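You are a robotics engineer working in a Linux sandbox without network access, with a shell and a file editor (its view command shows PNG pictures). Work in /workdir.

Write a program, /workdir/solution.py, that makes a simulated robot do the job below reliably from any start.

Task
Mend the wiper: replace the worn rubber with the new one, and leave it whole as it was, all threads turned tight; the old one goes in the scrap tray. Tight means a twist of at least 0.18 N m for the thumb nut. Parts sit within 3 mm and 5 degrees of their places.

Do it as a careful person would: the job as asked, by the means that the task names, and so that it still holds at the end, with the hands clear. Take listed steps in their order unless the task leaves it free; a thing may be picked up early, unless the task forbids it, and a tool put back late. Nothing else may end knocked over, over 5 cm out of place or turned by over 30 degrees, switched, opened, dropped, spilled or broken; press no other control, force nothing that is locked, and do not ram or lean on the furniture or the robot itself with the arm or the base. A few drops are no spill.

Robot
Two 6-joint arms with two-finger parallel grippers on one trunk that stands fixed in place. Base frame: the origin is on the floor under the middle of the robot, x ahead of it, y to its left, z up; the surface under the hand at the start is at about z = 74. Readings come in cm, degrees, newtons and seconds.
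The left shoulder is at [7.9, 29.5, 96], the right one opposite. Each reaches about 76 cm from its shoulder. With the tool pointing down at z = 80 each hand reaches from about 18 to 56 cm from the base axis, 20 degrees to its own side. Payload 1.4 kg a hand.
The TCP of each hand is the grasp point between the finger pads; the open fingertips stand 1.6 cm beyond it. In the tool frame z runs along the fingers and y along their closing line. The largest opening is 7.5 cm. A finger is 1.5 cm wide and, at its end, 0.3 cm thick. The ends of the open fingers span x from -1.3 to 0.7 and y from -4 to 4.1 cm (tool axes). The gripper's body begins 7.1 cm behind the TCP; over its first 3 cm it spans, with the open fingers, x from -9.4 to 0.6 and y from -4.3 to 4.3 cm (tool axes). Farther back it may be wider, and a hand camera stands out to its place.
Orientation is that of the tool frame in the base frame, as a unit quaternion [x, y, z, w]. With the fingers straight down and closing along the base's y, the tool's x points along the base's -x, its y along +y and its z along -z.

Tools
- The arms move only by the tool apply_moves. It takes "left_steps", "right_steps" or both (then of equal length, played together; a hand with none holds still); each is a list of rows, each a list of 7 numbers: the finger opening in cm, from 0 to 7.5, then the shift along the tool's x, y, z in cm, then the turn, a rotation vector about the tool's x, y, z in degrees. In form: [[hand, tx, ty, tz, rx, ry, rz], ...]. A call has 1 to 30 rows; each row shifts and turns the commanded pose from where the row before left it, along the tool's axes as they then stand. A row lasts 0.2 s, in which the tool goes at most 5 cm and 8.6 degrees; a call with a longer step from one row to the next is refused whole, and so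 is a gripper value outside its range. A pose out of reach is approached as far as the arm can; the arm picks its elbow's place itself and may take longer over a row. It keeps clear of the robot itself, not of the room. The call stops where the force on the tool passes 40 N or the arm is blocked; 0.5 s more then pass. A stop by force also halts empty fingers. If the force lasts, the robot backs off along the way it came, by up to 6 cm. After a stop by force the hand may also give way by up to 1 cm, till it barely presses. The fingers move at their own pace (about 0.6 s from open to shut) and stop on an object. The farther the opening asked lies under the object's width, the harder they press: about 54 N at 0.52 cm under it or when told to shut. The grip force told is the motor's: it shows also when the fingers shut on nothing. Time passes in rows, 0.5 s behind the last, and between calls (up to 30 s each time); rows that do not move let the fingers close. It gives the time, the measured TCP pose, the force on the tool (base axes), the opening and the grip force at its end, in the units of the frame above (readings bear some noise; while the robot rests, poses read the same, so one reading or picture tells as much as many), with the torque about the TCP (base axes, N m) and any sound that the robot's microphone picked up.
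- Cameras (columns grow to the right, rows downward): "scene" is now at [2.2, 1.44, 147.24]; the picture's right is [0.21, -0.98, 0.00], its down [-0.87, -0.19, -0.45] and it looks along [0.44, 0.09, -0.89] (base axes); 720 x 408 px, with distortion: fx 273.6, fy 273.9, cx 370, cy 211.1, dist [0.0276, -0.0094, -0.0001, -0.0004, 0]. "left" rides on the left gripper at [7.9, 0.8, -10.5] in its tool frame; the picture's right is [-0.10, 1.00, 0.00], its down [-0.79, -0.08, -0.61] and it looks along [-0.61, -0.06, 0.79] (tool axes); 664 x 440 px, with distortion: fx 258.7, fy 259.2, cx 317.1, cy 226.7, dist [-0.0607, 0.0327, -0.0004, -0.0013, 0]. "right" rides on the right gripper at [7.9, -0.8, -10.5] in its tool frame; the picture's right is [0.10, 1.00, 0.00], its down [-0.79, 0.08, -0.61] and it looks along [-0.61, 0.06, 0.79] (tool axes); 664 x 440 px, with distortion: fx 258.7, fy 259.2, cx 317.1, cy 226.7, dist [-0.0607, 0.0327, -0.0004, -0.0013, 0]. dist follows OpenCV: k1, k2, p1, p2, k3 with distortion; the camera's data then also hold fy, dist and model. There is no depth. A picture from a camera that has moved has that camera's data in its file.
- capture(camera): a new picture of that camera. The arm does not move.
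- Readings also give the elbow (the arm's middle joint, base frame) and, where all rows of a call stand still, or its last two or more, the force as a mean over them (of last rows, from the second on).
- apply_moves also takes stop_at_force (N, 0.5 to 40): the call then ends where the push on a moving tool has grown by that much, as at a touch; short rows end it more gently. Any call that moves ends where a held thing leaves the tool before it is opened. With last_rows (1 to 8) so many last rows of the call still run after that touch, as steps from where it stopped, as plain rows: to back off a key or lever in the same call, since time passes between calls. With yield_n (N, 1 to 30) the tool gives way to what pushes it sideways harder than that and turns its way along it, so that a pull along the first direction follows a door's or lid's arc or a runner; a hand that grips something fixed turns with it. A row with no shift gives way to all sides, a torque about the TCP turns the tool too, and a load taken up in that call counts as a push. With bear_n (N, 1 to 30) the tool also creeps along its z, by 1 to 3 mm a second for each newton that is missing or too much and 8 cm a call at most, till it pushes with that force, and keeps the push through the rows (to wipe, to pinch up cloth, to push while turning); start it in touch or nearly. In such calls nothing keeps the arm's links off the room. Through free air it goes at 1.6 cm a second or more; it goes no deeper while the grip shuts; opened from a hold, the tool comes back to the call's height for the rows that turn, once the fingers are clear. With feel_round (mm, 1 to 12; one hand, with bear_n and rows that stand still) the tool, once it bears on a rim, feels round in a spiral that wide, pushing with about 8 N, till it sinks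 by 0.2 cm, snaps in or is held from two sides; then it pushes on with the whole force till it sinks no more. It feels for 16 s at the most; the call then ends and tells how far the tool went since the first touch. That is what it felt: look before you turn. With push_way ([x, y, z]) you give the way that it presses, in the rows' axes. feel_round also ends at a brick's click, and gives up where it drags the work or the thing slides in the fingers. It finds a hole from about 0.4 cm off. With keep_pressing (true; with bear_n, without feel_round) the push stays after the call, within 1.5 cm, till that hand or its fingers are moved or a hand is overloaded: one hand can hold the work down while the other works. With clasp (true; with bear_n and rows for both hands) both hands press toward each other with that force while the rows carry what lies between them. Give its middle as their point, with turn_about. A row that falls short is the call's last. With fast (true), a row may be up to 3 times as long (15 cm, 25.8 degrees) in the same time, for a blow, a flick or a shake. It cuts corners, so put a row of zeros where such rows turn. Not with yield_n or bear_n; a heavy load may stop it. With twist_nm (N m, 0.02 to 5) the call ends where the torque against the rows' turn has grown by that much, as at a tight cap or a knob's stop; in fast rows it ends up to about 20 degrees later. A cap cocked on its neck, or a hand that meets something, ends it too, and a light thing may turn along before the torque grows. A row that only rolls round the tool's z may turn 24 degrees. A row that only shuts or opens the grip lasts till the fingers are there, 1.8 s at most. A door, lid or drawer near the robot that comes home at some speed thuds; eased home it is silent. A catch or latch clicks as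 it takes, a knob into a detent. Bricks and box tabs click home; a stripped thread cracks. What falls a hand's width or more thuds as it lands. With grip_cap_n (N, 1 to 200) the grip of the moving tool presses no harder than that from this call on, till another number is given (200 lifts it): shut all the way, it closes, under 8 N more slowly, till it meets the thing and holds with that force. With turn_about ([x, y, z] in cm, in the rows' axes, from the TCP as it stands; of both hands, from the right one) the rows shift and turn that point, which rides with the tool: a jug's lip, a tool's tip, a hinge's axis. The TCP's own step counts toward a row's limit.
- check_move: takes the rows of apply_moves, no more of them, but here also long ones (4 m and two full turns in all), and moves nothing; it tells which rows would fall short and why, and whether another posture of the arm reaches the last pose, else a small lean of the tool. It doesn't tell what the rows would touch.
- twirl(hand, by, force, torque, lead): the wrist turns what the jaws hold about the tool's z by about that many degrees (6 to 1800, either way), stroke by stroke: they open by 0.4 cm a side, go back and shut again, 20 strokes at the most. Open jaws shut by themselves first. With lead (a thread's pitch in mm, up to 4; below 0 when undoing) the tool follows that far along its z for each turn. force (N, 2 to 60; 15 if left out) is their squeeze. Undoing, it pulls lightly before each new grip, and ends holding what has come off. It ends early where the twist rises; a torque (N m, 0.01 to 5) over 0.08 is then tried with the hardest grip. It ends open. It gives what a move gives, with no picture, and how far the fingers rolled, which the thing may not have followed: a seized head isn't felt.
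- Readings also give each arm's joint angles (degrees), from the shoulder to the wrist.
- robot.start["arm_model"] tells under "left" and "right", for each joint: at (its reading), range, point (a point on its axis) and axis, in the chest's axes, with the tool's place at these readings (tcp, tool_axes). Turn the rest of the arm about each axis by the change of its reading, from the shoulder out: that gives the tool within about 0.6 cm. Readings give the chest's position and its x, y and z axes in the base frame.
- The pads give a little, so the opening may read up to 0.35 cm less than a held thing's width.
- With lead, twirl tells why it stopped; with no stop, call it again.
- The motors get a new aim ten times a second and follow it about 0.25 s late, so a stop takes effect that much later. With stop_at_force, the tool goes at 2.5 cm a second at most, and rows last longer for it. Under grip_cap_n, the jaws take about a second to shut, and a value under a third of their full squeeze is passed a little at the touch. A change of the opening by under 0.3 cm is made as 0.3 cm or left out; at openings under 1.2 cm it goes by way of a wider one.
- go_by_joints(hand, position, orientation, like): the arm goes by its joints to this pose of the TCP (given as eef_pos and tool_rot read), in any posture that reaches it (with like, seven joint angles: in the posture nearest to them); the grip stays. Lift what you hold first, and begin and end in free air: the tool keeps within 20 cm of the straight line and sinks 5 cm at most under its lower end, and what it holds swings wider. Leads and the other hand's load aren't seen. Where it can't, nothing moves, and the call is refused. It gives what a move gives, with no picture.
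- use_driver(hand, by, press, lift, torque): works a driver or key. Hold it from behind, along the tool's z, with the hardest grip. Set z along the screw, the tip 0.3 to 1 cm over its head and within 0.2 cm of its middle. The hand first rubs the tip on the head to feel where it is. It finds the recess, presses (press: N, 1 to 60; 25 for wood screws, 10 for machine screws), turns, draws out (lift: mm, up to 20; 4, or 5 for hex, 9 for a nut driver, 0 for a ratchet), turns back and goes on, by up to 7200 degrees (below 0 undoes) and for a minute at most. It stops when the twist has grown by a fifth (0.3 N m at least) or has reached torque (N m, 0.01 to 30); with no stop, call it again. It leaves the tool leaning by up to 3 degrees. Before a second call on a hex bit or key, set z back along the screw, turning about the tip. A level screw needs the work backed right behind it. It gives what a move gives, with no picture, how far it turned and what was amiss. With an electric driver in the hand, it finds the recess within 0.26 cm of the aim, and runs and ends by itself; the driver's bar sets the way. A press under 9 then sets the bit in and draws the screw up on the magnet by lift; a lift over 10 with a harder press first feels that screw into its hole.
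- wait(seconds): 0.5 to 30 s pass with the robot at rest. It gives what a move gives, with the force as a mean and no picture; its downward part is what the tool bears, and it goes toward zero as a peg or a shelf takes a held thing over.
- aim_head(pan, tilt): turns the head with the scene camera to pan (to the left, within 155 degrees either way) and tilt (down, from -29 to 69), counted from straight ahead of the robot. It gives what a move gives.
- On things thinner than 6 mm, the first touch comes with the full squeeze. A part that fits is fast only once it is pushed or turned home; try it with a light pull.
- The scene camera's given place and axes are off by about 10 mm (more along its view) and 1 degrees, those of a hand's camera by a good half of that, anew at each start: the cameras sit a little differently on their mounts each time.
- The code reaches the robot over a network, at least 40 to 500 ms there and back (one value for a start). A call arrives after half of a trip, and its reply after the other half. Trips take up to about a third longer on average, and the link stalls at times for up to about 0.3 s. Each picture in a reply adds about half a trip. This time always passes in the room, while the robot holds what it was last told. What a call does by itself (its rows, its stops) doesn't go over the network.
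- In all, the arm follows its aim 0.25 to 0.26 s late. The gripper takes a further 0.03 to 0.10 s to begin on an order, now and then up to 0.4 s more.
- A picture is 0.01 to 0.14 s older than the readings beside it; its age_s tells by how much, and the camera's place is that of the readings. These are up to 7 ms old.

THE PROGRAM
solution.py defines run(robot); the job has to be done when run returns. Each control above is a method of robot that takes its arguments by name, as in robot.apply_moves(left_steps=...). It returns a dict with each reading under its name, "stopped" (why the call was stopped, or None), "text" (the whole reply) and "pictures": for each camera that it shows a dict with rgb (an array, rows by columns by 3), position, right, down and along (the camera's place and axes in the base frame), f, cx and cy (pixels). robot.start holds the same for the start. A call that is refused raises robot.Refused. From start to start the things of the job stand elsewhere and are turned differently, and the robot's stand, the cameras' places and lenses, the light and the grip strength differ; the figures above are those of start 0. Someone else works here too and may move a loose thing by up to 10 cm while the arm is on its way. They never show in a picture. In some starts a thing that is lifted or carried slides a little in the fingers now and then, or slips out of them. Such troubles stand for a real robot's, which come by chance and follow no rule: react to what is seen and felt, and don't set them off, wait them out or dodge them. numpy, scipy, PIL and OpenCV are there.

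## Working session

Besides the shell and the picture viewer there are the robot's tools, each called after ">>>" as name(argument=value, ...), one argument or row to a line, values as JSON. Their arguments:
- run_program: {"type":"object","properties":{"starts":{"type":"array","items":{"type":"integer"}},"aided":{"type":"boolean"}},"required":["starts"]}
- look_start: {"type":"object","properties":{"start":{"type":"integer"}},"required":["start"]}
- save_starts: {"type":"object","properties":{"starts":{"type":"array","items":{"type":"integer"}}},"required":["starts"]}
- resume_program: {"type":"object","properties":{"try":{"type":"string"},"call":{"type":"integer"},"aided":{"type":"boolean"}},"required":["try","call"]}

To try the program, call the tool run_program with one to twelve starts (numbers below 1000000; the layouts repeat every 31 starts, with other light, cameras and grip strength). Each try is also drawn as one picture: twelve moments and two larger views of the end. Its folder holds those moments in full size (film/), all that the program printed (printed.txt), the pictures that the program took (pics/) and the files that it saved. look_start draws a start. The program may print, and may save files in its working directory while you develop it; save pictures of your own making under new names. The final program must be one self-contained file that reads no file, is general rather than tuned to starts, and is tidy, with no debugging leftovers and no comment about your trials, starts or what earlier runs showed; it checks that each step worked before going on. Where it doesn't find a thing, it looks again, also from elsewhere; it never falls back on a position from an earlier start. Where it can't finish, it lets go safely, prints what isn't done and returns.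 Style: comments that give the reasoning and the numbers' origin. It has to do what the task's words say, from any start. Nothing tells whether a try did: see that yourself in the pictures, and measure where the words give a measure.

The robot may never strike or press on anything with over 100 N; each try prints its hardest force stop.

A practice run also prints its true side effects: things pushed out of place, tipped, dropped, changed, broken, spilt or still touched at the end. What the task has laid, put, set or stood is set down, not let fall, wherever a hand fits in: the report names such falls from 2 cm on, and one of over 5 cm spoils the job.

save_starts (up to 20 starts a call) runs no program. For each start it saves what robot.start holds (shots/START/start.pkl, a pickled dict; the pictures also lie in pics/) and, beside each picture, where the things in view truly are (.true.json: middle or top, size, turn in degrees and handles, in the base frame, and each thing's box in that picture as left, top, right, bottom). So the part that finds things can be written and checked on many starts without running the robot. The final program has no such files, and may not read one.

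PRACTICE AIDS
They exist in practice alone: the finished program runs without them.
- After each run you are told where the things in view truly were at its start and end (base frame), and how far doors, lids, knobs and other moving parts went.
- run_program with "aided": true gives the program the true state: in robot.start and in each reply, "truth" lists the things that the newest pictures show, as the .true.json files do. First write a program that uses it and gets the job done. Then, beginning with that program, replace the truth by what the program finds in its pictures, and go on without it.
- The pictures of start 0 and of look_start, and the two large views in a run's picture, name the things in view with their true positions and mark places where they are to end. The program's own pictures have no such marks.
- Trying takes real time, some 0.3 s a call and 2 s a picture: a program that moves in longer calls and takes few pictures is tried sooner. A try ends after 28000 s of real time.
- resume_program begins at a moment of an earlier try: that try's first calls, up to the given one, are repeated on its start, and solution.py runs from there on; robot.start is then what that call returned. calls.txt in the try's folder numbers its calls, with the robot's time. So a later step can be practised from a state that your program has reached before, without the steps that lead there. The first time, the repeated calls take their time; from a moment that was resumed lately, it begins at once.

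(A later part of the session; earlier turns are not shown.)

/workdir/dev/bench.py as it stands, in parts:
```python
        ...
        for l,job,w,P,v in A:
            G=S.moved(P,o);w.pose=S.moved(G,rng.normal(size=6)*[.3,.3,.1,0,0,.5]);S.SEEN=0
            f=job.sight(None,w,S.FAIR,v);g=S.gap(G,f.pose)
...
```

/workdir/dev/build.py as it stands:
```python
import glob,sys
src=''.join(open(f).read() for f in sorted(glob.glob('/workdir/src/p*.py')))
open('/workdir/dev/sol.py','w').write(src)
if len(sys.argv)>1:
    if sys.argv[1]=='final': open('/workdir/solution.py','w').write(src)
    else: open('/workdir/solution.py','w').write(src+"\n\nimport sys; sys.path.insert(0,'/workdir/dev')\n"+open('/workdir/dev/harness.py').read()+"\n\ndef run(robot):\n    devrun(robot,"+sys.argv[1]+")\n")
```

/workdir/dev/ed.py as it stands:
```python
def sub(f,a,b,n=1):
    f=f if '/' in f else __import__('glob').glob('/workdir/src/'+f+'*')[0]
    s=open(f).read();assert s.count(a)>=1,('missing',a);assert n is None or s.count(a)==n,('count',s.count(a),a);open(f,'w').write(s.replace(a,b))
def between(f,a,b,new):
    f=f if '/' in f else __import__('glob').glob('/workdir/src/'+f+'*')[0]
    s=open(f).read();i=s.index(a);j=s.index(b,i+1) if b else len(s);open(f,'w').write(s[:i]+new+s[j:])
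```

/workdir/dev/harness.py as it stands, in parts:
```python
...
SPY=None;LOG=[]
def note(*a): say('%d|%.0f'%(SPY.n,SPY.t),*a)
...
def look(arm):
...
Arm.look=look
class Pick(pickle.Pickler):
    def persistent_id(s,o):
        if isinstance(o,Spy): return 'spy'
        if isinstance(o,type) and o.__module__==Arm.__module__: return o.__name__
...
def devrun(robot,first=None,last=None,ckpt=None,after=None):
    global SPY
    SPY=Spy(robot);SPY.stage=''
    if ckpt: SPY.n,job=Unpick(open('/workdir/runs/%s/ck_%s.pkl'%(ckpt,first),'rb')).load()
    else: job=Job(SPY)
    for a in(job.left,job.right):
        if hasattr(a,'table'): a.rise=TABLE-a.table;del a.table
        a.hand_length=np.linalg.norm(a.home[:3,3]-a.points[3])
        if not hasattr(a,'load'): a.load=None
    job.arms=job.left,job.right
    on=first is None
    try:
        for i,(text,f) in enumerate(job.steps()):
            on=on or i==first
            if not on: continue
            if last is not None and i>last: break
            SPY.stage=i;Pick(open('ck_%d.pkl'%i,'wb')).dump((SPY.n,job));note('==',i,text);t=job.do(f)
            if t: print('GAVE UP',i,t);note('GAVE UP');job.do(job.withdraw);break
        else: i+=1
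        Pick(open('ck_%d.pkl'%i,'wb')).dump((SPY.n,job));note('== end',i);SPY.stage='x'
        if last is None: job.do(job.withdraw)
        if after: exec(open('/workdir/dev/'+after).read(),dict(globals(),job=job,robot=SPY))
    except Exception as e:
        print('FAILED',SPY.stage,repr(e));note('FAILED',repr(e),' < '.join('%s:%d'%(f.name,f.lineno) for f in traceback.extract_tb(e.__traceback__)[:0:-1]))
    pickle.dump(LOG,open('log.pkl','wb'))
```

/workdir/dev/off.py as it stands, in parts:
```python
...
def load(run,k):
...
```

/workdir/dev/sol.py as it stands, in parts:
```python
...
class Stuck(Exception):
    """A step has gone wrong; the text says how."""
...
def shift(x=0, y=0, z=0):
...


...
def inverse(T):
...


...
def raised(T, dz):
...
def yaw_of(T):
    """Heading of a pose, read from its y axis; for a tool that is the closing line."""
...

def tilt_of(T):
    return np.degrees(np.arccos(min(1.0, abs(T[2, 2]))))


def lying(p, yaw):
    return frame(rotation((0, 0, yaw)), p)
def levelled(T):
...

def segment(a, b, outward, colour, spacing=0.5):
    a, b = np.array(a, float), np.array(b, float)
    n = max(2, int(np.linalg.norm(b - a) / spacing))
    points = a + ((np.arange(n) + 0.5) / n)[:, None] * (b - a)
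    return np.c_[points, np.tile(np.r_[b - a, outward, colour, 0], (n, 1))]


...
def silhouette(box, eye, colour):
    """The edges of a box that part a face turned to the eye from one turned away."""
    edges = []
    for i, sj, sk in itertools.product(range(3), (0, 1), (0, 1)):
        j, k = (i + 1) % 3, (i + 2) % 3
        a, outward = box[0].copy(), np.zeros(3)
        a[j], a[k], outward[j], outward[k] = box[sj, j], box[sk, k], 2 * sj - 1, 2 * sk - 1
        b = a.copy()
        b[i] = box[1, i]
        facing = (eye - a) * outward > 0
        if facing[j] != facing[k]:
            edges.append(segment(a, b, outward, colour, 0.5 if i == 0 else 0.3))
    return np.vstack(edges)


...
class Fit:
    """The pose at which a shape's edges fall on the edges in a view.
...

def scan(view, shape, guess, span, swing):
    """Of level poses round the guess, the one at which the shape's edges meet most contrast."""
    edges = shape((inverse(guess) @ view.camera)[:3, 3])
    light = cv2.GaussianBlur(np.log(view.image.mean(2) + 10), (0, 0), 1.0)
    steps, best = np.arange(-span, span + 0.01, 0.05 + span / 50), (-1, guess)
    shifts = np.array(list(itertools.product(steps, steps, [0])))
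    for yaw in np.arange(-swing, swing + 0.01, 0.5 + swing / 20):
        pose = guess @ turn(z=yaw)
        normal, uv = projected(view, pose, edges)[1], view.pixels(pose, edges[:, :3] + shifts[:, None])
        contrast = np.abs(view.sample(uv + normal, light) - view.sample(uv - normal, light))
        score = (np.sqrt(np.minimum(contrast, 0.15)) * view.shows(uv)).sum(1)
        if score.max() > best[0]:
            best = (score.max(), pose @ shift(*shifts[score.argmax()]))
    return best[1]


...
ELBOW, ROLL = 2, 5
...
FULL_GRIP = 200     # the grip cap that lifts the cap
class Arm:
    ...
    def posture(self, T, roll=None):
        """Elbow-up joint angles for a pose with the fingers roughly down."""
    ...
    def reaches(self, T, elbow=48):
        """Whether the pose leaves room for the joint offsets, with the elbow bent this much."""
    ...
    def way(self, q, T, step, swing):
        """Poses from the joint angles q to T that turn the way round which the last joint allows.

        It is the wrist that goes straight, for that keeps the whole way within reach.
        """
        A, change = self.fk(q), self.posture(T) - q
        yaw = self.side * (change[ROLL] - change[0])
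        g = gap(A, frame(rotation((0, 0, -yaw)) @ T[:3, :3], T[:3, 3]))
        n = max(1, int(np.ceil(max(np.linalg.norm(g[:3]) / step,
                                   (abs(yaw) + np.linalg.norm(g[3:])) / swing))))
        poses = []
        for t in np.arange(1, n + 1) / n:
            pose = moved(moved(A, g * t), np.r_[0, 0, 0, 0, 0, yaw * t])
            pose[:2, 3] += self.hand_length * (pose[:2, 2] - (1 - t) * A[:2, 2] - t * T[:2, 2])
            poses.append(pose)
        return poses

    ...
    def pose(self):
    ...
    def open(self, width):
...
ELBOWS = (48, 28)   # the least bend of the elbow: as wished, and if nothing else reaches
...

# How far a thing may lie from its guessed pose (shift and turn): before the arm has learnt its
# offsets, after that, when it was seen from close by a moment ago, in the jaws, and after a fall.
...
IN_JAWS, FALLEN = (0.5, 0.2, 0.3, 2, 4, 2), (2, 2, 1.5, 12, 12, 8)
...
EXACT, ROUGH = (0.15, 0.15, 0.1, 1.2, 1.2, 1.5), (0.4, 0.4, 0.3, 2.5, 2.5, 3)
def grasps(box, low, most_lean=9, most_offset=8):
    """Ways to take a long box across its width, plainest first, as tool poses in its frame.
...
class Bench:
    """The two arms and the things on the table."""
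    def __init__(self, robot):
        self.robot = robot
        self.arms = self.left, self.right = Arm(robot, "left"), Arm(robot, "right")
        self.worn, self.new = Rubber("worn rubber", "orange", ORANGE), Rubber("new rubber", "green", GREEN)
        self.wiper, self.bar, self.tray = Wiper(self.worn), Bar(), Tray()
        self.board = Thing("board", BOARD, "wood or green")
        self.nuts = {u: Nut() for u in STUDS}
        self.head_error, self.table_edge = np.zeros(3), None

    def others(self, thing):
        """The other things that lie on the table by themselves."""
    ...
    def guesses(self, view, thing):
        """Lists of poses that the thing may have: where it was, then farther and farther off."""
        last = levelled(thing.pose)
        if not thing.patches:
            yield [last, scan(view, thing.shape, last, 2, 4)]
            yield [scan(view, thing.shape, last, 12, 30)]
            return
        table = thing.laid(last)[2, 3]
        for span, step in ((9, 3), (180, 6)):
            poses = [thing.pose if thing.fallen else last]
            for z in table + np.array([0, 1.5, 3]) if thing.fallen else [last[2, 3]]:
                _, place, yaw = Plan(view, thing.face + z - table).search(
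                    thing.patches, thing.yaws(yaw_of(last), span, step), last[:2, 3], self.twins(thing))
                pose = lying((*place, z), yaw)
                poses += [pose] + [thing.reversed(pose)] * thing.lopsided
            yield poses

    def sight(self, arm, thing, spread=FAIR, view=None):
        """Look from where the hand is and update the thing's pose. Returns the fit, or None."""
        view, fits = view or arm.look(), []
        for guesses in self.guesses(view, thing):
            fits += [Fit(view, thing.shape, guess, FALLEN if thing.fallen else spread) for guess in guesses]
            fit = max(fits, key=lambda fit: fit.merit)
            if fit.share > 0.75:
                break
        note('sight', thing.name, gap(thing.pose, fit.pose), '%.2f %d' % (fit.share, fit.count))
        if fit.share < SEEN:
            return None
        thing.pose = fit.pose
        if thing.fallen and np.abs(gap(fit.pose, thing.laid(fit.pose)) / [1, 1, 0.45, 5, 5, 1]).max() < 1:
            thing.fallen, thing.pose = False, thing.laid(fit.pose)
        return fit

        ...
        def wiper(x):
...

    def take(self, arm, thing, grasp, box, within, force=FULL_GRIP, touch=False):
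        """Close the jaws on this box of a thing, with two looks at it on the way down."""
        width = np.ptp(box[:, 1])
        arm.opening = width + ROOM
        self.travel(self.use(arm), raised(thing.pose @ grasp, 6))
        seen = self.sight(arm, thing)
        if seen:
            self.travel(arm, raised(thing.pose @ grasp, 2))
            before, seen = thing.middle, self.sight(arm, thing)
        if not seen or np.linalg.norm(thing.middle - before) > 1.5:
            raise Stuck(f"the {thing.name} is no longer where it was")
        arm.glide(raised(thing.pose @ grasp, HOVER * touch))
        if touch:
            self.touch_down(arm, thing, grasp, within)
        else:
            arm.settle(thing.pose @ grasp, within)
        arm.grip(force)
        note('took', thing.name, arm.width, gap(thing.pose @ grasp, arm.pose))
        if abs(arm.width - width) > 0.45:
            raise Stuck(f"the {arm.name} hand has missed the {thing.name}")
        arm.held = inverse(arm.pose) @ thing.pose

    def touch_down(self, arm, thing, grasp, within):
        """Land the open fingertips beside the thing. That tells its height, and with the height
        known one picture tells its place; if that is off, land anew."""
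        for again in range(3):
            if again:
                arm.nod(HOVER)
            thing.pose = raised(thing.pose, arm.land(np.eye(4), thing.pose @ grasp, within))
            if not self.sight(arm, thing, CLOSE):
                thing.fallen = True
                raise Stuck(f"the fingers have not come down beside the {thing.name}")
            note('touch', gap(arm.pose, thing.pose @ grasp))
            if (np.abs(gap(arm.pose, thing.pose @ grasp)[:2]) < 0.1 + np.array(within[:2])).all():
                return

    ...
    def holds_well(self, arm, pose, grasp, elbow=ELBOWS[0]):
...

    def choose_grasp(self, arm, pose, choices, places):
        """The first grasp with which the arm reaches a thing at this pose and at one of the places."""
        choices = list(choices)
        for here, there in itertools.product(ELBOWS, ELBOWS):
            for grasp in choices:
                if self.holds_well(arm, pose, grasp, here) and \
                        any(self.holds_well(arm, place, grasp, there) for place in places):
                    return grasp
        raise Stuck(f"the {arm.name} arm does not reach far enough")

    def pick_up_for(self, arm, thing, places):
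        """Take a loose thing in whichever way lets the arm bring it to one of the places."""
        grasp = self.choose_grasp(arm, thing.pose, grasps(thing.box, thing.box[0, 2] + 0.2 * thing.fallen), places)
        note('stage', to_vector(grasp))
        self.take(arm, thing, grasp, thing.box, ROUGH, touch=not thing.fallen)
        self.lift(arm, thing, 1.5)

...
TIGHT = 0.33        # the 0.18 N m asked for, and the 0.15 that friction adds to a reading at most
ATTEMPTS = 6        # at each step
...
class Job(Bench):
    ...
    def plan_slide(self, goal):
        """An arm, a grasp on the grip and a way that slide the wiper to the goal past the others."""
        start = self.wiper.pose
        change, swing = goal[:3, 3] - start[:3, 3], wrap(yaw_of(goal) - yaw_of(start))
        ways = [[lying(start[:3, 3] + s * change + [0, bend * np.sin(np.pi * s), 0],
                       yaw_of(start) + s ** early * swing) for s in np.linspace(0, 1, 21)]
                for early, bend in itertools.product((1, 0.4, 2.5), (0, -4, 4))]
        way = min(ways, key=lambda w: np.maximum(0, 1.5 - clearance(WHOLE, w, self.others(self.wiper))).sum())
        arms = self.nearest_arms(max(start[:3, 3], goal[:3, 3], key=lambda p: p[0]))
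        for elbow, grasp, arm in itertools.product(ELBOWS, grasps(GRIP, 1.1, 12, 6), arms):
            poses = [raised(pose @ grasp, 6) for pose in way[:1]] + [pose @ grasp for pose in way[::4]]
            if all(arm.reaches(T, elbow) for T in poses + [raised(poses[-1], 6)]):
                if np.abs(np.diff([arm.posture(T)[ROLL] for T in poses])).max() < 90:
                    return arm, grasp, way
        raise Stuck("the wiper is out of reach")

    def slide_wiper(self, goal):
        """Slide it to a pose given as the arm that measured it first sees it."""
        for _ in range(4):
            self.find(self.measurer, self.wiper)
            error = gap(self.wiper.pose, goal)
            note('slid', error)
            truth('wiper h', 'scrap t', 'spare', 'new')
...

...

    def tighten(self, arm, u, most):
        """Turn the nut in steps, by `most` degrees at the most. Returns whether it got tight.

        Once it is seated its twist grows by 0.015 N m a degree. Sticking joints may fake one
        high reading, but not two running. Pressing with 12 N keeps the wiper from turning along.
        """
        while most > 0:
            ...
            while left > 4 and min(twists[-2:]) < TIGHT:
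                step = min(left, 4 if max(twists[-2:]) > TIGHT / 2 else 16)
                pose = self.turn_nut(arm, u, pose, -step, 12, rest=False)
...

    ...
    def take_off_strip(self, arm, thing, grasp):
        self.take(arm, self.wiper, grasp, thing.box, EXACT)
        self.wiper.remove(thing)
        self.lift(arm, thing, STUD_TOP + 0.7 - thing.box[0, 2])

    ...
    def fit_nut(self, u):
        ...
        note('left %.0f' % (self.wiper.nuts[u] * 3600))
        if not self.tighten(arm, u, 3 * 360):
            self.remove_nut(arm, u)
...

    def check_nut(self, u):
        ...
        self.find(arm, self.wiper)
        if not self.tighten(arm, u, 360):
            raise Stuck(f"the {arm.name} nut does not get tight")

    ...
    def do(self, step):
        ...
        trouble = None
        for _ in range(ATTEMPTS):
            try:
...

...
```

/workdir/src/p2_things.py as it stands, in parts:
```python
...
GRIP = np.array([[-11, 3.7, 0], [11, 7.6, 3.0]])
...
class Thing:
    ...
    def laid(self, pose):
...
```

View /tmp/m.png

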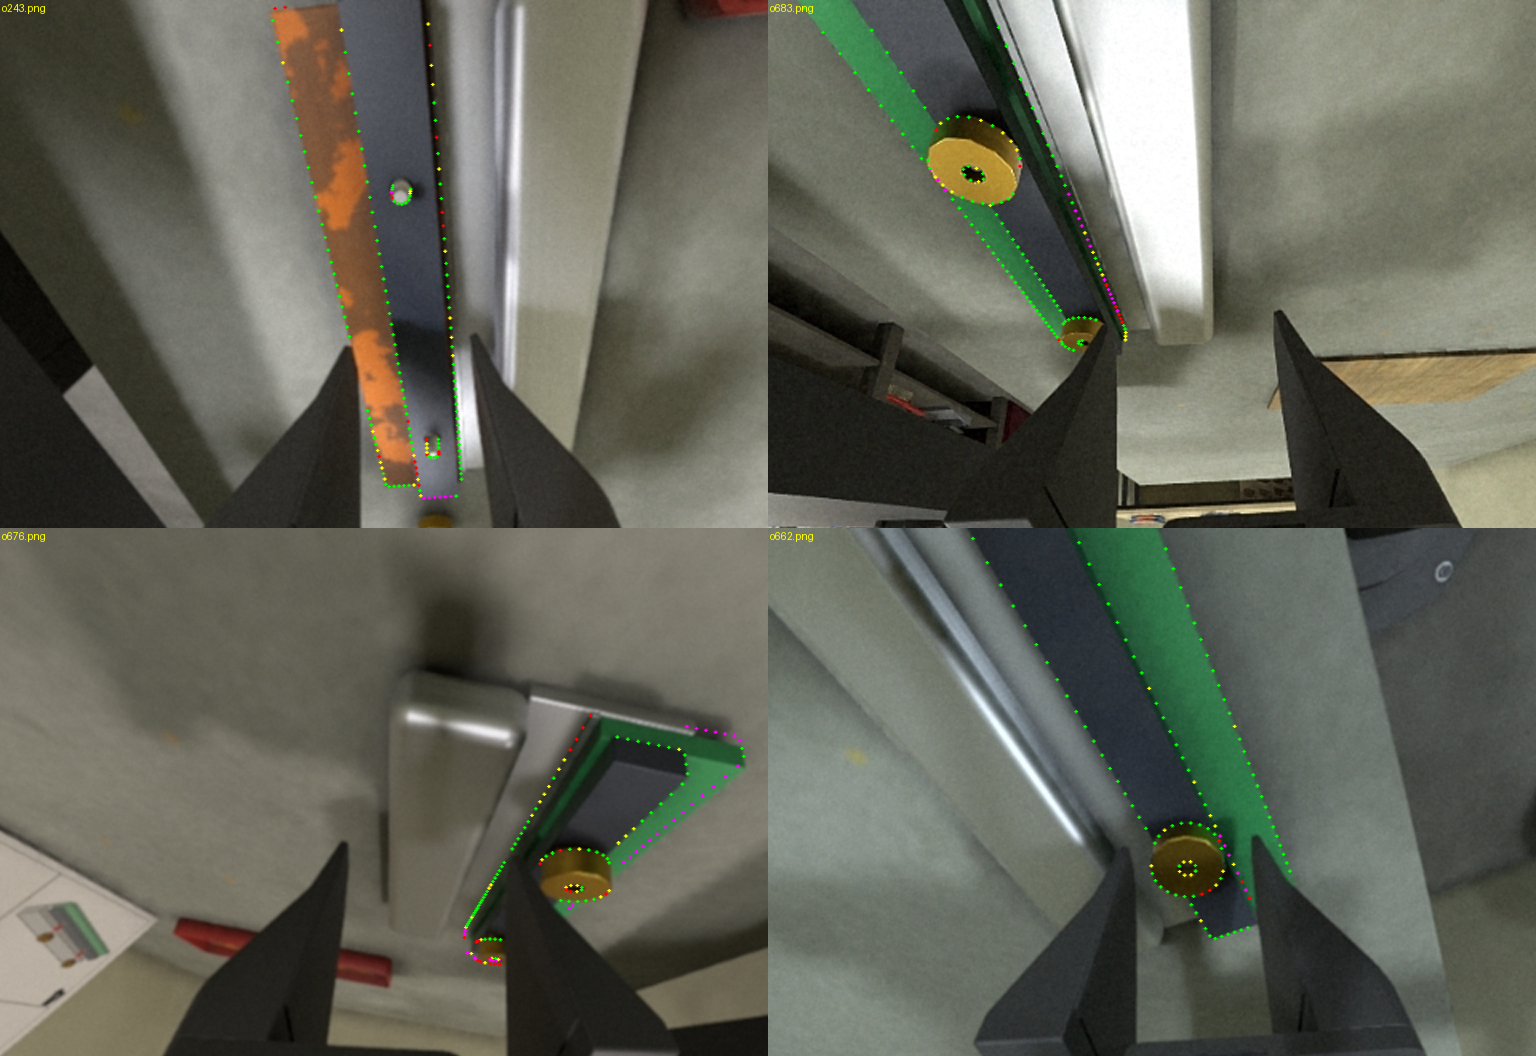

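```bash
cd /workdir && python3 - <<'E'
import sys;sys.path.insert(0,'/workdir/dev')
from ed import *
sub('p1','def segment(a, b, outward, colour, spacing=0.5)','def segment(a, b, outward, colour, spacing=1.0)')
sub('p1','colour, 0.5 if i == 0 else 0.3','colour, 1.0 if i == 0 else 0.3')
sub('p1','''def scan(view,''','''def best_fit(view, shape, guess, spread):
    """Long edges draw a fit in sideways but not lengthwise, so begin it anew at steps that way."""
    fits = [Fit(view, shape, guess, spread, (12, 8, 6, 4, 3, 2, 2, 1.5))]
    if 0.25 < fits[0].share < 0.88:
        change = inverse(guess) @ fits[0].pose
        aligned = guess @ lying(change[:3, 3] * [1, 1, 0], yaw_of(change))
        fits += [Fit(view, shape, aligned @ shift(x), spread) for x in np.arange(-3, 3.1, 0.5)]
    return max(fits, key=lambda fit: fit.merit)


def scan(view,''')
sub('p4','''            fits += [Fit(view, thing.shape, guess, FALLEN if thing.fallen else spread) for guess in guesses]
''','''            fits += [best_fit(view, thing.shape, guess, FALLEN if thing.fallen else spread)
                     for guess in guesses]
''')
sub('p4','''        last = levelled(thing.pose)
        if not thing.patches:
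            yield [last, scan(view, thing.shape, last, 2, 4)]
''','''        last = levelled(thing.pose)
        yield [thing.pose if thing.fallen else last]
        if not thing.patches:
            yield [scan(view, thing.shape, last, 2, 4)]
''')
sub('p4','''            poses = [thing.pose if thing.fallen else last]
''','''            poses = []
''')
sub('/workdir/dev/bench.py','[.3,.3,.1,0,0,.5]','[.5,.5,.15,0,0,1]')
E
python3 dev/build.py; cp dev/sol.py /tmp/sol_c.py; sed -e 's/(12, 8, 6, 4, 3, 2, 2, 1.5))\]/)]/' /tmp/sol_c.py > /tmp/sol_d.py
time (for m in c d; do python3 dev/bench.py /tmp/sol_$m.py runs/051_* > /tmp/b_$m.txt & done; wait);tail -n 30 /tmp/b_[cd].txt
```

```text
==> /tmp/b_c.txt <==
green - n0         6 share min 0.85 p10 0.85 med 0.93 zmean 0.03 rms [0.06 0.2  0.07 0.45 0.27 0.55]
green bar n0       6 share min 0.77 p10 0.79 med 0.92 zmean 0.06 rms [0.07 0.14 0.11 0.27 0.25 0.27]
green bar n1      32 share min 0.83 p10 0.84 med 0.91 zmean 0.00 rms [0.07 0.06 0.07 0.21 0.21 0.34]
green bar n2      65 share min 0.77 p10 0.86 med 0.93 zmean -0.01 rms [0.13 0.11 0.1  0.38 0.3  0.35]
none - n0          6 share min 0.76 p10 0.76 med 0.78 zmean -0.14 rms [0.09 0.3  0.25 0.28 0.12 0.29]
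orange - n0        9 share min 0.89 p10 0.90 med 0.95 zmean 0.03 rms [0.04 0.14 0.06 0.23 0.11 0.22]
orange bar n0     27 share min 0.75 p10 0.76 med 0.84 zmean 0.06 rms [0.1  0.12 0.11 0.29 0.12 0.24]
none - n0 051_start21 308 0.76 [-0.08  0.65 -0.59 -0.44 -0.07  0.57]
green bar n2 051_start18 742 0.77 [-0.38  0.14 -0.66 -0.14 -0.14  0.56]
green bar n2 051_start21 676 0.82 [-0.76  0.03 -0.26 -0.59  0.89  0.74]
orange bar n0 051_start3 287 0.76 [ 0.27 -0.01  0.08 -0.38  0.03 -0.24]
orange bar n0 051_start3 295 0.76 [ 0.24  0.04  0.   -0.39  0.06 -0.39]
orange bar n0 051_start3 254 0.77 [ 0.2   0.02 -0.06 -0.36  0.07 -0.31]
none - n0 051_start18 334 0.77 [-0.08  0.21 -0.02  0.2   0.16  0.03]
green - n0 051_start21 377 0.85 [ 0.08  0.46  0.01 -0.9   0.32  0.23]

==> /tmp/b_d.txt <==
green - n0         6 share min 0.83 p10 0.84 med 0.91 zmean 0.05 rms [0.06 0.08 0.1  0.3  0.21 0.58]
green bar n0       6 share min 0.75 p10 0.77 med 0.92 zmean 0.07 rms [0.07 0.13 0.11 0.27 0.25 0.25]
green bar n1      32 share min 0.83 p10 0.84 med 0.91 zmean 0.00 rms [0.07 0.06 0.06 0.22 0.21 0.34]
green bar n2      65 share min 0.79 p10 0.86 med 0.93 zmean -0.00 rms [0.12 0.11 0.07 0.37 0.3  0.33]
none - n0          6 share min 0.76 p10 0.76 med 0.78 zmean -0.14 rms [0.09 0.3  0.25 0.28 0.12 0.27]
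orange - n0        9 share min 0.78 p10 0.86 med 0.93 zmean 0.02 rms [0.05 0.17 0.06 0.27 0.13 0.22]
orange bar n0     27 share min 0.75 p10 0.76 med 0.84 zmean 0.07 rms [0.1  0.12 0.12 0.28 0.11 0.24]
none - n0 051_start21 308 0.76 [-0.08  0.65 -0.59 -0.45 -0.07  0.54]
green bar n2 051_start21 676 0.81 [-0.76  0.03 -0.26 -0.59  0.9   0.71]
orange bar n0 051_start3 287 0.76 [ 0.27 -0.01  0.08 -0.4   0.04 -0.21]
orange - n0 051_start21 279 0.78 [-0.08 -0.31 -0.08  0.52  0.19  0.09]
orange bar n0 051_start3 295 0.77 [ 0.24  0.04  0.02 -0.35  0.05 -0.36]
orange bar n0 051_start3 254 0.77 [ 0.2   0.01 -0.07 -0.36  0.06 -0.28]
none - n0 051_start18 334 0.77 [-0.08  0.21 -0.02  0.2   0.13  0.04]
green bar n0 051_start21 421 0.75 [ 0.03  0.14 -0.03  0.22 -0.12  0.28]
real	1m1.602s
user	1m46.912s
sys	0m1.013s
```

```bash
cd /workdir && python3 - <<'E'
import sys;sys.path.insert(0,'/workdir/dev')
from ed import *
sub('p1','Fit(view, shape, guess, spread, (12, 8, 6, 4, 3, 2, 2, 1.5))]','Fit(view, shape, guess, spread)]')
E
python3 dev/build.py; grep -B8 -A14 "TROUBLE" runs/051_start18/notes.txt | cut -c1-200; grep -h "twists" runs/051_*/notes.txt | cut -c1-220
```

```text
   T; wiper [33.7, 0.6, 75.8] y-94 t0; worn  [62.5, 24.3, 74.8] y-7 t0; scrap [62.7, 24.4, 75.1] y-96 t0
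292|604 == 7 fit the new rubber
295|612 sight wiper [-0.42 -0.64 -0.09 -0.23  0.11 -1.07] 0.88 96
297|617 sight new rubber [-2.49  0.6   0.23 -1.7  -1.27  1.39] 0.95 147
297|617 stage [ -0.55  -0.95   2.31   0.   160.     0.  ]
299|620 sight new rubber [-0.13  0.09  0.1   0.84 -0.03  0.34] 0.87 106
301|623 sight new rubber [ 0.06 -0.09  0.04 -0.16 -0.23 -0.48] 0.87 110
310|638 sight new rubber [ 0.2  -0.34 -0.01  0.97  1.48  0.59] 0.51 67
310|638 TROUBLE Stuck('the fingers have not come down beside the new rubber') touch_down:1195 < take:1177 < pick_up_for:1281 < pick_up:1298 < fit_strip:1639 < <lambda>:1348
314|644 sight new rubber [ 0.15 -0.3  -0.25 -3.23  1.09 -0.99] 0.99 147
   T; wiper [33.7, 0.6, 75.8] y-94 t0; new r [57.8, -22.2, 75.0] y-28 t4
316|648 sight wiper [-0.02 -0.01  0.01  0.31 -0.08  0.1 ] 0.83 91
318|653 sight new rubber [ 0.04  0.44 -0.06 -1.03 -0.96  1.45] 0.86 125
318|653 stage [ -0.55  -0.95   2.31   0.   160.     0.  ]
320|656 sight new rubber [-0.46 -0.08  0.19  0.22 -0.21  0.24] 0.91 109
322|659 sight new rubber [ 0.28 -0.11  0.26 -0.29 -0.49 -0.73] 0.89 114
328|669 sight new rubber [ 0.14 -0.14 -0.01  1.06  1.61  0.66] 0.53 70
328|669 TROUBLE Stuck('the fingers have not come down beside the new rubber') touch_down:1195 < take:1177 < pick_up_for:1281 < pick_up:1298 < fit_strip:1639 < <lambda>:1348
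332|676 sight new rubber [ 0.09 -0.26 -0.22 -3.12  1.44 -0.86] 0.99 147
   T; wiper [33.7, 0.6, 75.8] y-94 t0; new r [57.8, -22.2, 75.0] y-28 t4
334|680 sight wiper [ 0.03  0.05  0.05  0.21  0.02 -0.07] 0.81 89
336|684 sight new rubber [ 0.09  0.39 -0.03 -1.24 -1.03  1.24] 0.88 128
336|684 stage [ -0.55  -0.95   2.31   0.   160.     0.  ]
338|687 sight new rubber [-0.25  0.01  0.36  0.37 -0.3   0.29] 0.89 107
340|690 sight new rubber [ 0.06 -0.06  0.08 -0.27 -0.31 -0.6 ] 0.91 115
346|701 sight new rubber [  0.16  -2.42  -0.01  -2.64   1.88 179.53] 0.48 66
346|701 TROUBLE Stuck('the fingers have not come down beside the new rubber') touch_down:1195 < take:1177 < pick_up_for:1281 < pick_up:1298 < fit_strip:1639 < <lambda>:1348
350|707 sight new rubber [ 0.13 -0.3  -0.23 -3.04  1.24 -0.97] 1.00 149
   T; wiper [33.7, 0.6, 75.8] y-94 t0; new r [57.8, -22.2, 75.0] y-28 t4
352|711 sight wiper [-0.   -0.07  0.02 -0.16 -0.09 -0.05] 0.81 89
354|716 sight new rubber [-0.15  0.34 -0.14 -1.5  -1.17  1.04] 0.94 137
354|716 stage [ -2.28  -0.95   2.28   0.   170.     0.  ]
356|719 sight new rubber [-0.04 -0.02  0.43  0.46 -0.31  0.38] 0.95 125
358|722 sight new rubber [-0.01 -0.05 -0.02  0.   -0.01 -0.34] 0.88 118
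363|731 sight new rubber [ 0.06 -0.06 -0.04  0.99  1.44 -0.37] 0.60 87
363|731 touch [-0.21 -0.12  0.02  0.45  2.19 -0.67]
364|734 took new rubber 4.22 [ 0.15  0.09 -0.01 -0.66 -2.06  0.7 ]
366|736 load new rubber [ 0.09  0.12 -0.2  -1.42 -1.93  0.04] 0.90 114
370|744 load new rubber [-0.01 -0.02  0.01 -0.72  0.05  0.06] 0.91 116
371|747 put new rubber [-0.41  0.07 -0.13  0.09  1.2   0.52]
376|754 sight new rubber [-0.06  0.18 -0.13  0.09  0.37 -0.18] 0.76 118
519|892 twists [0.02 0.06 0.01 0.09 0.06 0.07 0.06 0.06 0.05 0.08 0.03 0.06 0.11 0.24 0.37 0.4 ] most 860 w 2.31
625|1074 twists [0.04 0.07 0.06 0.03 0.04 0.06 0.04 0.07 0.04 0.08 0.08 0.17 0.21 0.12 0.17 0.25 0.05 0.06 0.31] most 860 w 2.31
633|1084 twists [0.32 0.34 0.51] most 848 w 2.42
649|1104 twists [0.3  0.36 0.33] most 348 w 2.35
666|1127 twists [0.23 0.32 0.35 0.39] most 344 w 2.31
550|1098 twists [0.08 0.06 0.04 0.08 0.09 0.06 0.06 0.02 0.07 0.08 0.04 0.05 0.08 0.15 0.31] most 856 w 2.32
561|1113 twists [0.23 0.24 0.31 0.27 0.4  0.47] most 832 w 2.34
681|1351 twists [0.11 0.09 0.08 0.09 0.06 0.04 0.03 0.05 0.02 0.04 0.06 0.19 0.13 0.08 0.13 0.2  0.31] most 856 w 2.32
693|1368 twists [0.2  0.27 0.31 0.41 0.41] most 836 w 2.34
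714|1401 twists [0.26 0.19 0.06 0.05 0.63 0.63] most 324 w 2.32
734|1432 twists [0.29 0.23 0.13 0.02 0.6  0.55] most 324 w 2.32
519|997 twists [0.06 0.04 0.04 0.06 0.1  0.07 0.05 0.07 0.07 0.14 0.11 0.09 0.21 0.26 0.4  0.47] most 872 w 2.32
618|1194 twists [0.09 0.05 0.06 0.11 0.08 0.09 0.03 0.06 0.06 0.07 0.05 0.18 0.11 0.14 0.11 0.37] most 860 w 2.32
628|1207 twists [0.24 0.25 0.31 0.33 0.39] most 840 w 2.42
649|1237 twists [0.17 0.14 0.18 0.48 0.25 0.42 0.34] most 332 w 2.46
665|1263 twists [0.07 0.64 0.68] most 336 w 2.32
```

```bash
cd /workdir && python3 - <<'E'
import sys;sys.path.insert(0,'/workdir/dev')
from ed import *
between('p4','# How far a thing may lie from its guessed','SEEN =','''# How far a thing may lie from its guessed pose: shift and turn, in its own axes.
LOOSE = (2, 2, 1.5, 4, 4, 6)            # before the arm has learnt its offsets
FAIR = (1.5, 1.5, 0.5, 1, 1, 5)         # after that
CLOSE = (1, 1, 0.1, 0.3, 0.3, 3)        # flat on the table where the arm has learnt them
TOUCHED = (1, 1, 0.1, 1, 1, 3)          # when its height has been felt
IN_JAWS = (0.5, 0.2, 0.3, 2, 4, 2)
FALLEN = (2, 2, 1.5, 12, 12, 8)
''')
sub('p4','if not self.sight(arm, thing, CLOSE):','if not self.sight(arm, thing, TOUCHED):')
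sub('p4','''within, force=FULL_GRIP, touch=False):''','''within, force=FULL_GRIP, touch=False, spread=FAIR):''')
sub('p4','''        seen = self.sight(arm, thing)
''','''        seen = self.sight(arm, thing, spread)
''')
sub('p4','''thing.middle, self.sight(arm, thing)''','''thing.middle, self.sight(arm, thing, spread)''')
sub('p5','''        self.take(arm, self.wiper, grasp, thing.box, EXACT)
''','''        self.wiper.pose = self.wiper.laid(self.wiper.pose)
        self.take(arm, self.wiper, grasp, thing.box, EXACT, spread=CLOSE)
''')
between('p4','    def choose_grasp','    def pick_up_for','''    def one_of(self, choices, lack):
        """The best of the choices; after mishaps a later one, so as not to repeat them."""
        best = list(itertools.islice(choices, self.mishaps + 1))
        if not best:
            raise Stuck(lack)
        return best[-1]

    def choose_grasp(self, arm, pose, choices, places):
        """A grasp with which the arm reaches a thing at this pose and at one of the places."""
        return self.one_of((grasp for here, there, grasp in itertools.product(ELBOWS, ELBOWS, choices)
                            if self.holds_well(arm, pose, grasp, here)
                            and any(self.holds_well(arm, place, grasp, there) for place in places)),
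                           f"the {arm.name} arm does not reach far enough")

''')
sub('p4','''        self.head_error, self.table_edge = np.zeros(3), None
''','''        self.head_error, self.table_edge = np.zeros(3), None
        self.mishaps = 0        # in the step at hand
''')
between('p5','        for elbow, grasp, arm in itertools.product(ELBOWS, grasps(GRIP','    def slide_wiper','''
        def suits(arm, grasp, elbow):
            poses = [pose @ grasp for pose in way[::4]]
            poses = [raised(poses[0], 6), *poses, raised(poses[-1], 6)]
            return all(arm.reaches(T, elbow) for T in poses) and \\
                np.abs(np.diff([arm.posture(T)[ROLL] for T in poses])).max() < 90

        choices = itertools.product(ELBOWS, grasps(GRIP, 1.1, 12, 6), arms)
        return self.one_of(((arm, grasp, way) for elbow, grasp, arm in choices if suits(arm, grasp, elbow)),
                           "the wiper is out of reach")

''')
sub('p5','        for _ in range(ATTEMPTS):','        for self.mishaps in range(ATTEMPTS):')
sub('p5','def tighten(self, arm, u, most):','def tighten(self, arm, u, most, stride):')
sub('p5','''        """Turn the nut in steps, by `most` degrees at the most. Returns whether it got tight.

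        Once it is seated its twist grows by 0.015 N m a degree. Sticking joints may fake one
        high reading, but not two running. Pressing with 12 N keeps the wiper from turning along.
''','''        """Turn the nut by `most` degrees at the most. Returns whether it got tight.

        It goes by `stride` degrees till it is seated. Then its twist grows by 0.015 N m a degree,
        so it goes by 4. Sticking joints may fake one high reading, but not two running. Pressing
        with 12 N keeps the wiper from turning along.
''')
sub('p5','> TIGHT / 2 else 16)','> TIGHT / 2 else stride)')
sub('p5','self.tighten(arm, u, 3 * 360)','self.tighten(arm, u, 3 * 360, 16)')
sub('p5','self.tighten(arm, u, 360)','self.tighten(arm, u, 360, 4)')
sub('p0','''def tilt_of(T):
    return np.degrees(np.arccos(min(1.0, abs(T[2, 2]))))


''','')
# harness: keep the end state apart, log sights and loads
sub('/workdir/dev/harness.py',"Pick(open('ck_%d.pkl'%i,'wb')).dump((SPY.n,job));note('== end',i)","Pick(open('ck_%s.pkl'%('end' if t else i),'wb')).dump((SPY.n,job));note('== end',i)")
sub('/workdir/dev/harness.py',"class Pick(",'''_sight=Bench.sight
def sight(job,arm,thing,spread=FAIR,view=None):
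    view=view or arm.look();d=dict(thing=thing.name,pose=thing.pose.copy(),spread=spread,fallen=thing.fallen,hidden=arm.load and (arm.pose@arm.held,arm.load.box))
    if thing is job.wiper: d.update(rubber=thing.rubber and thing.rubber.colour,bar=thing.bar,nuts=dict(thing.nuts))
    f=_sight(job,arm,thing,spread,view);d['fit']=f and (f.pose,f.share);LOG[-1].setdefault('sights',[]).append(d);return f
Bench.sight=sight
class Pick(''')
sub('/workdir/dev/harness.py',"        if not hasattr(a,'load'): a.load=None\n","        if not hasattr(a,'load'): a.load=None\n    job.mishaps=0\n")
E
python3 dev/build.py None; python3 dev/lint.py; du -sh runs; df -h /workdir | tail -1
```

```text
undefined {'SPY', 'note', 'where', 'truth'}
no attr set()
unused ['run']
long [550, 1299, 1607]
1.8G	runs
/dev/vda        252G  4.1G   78G   5% /
```

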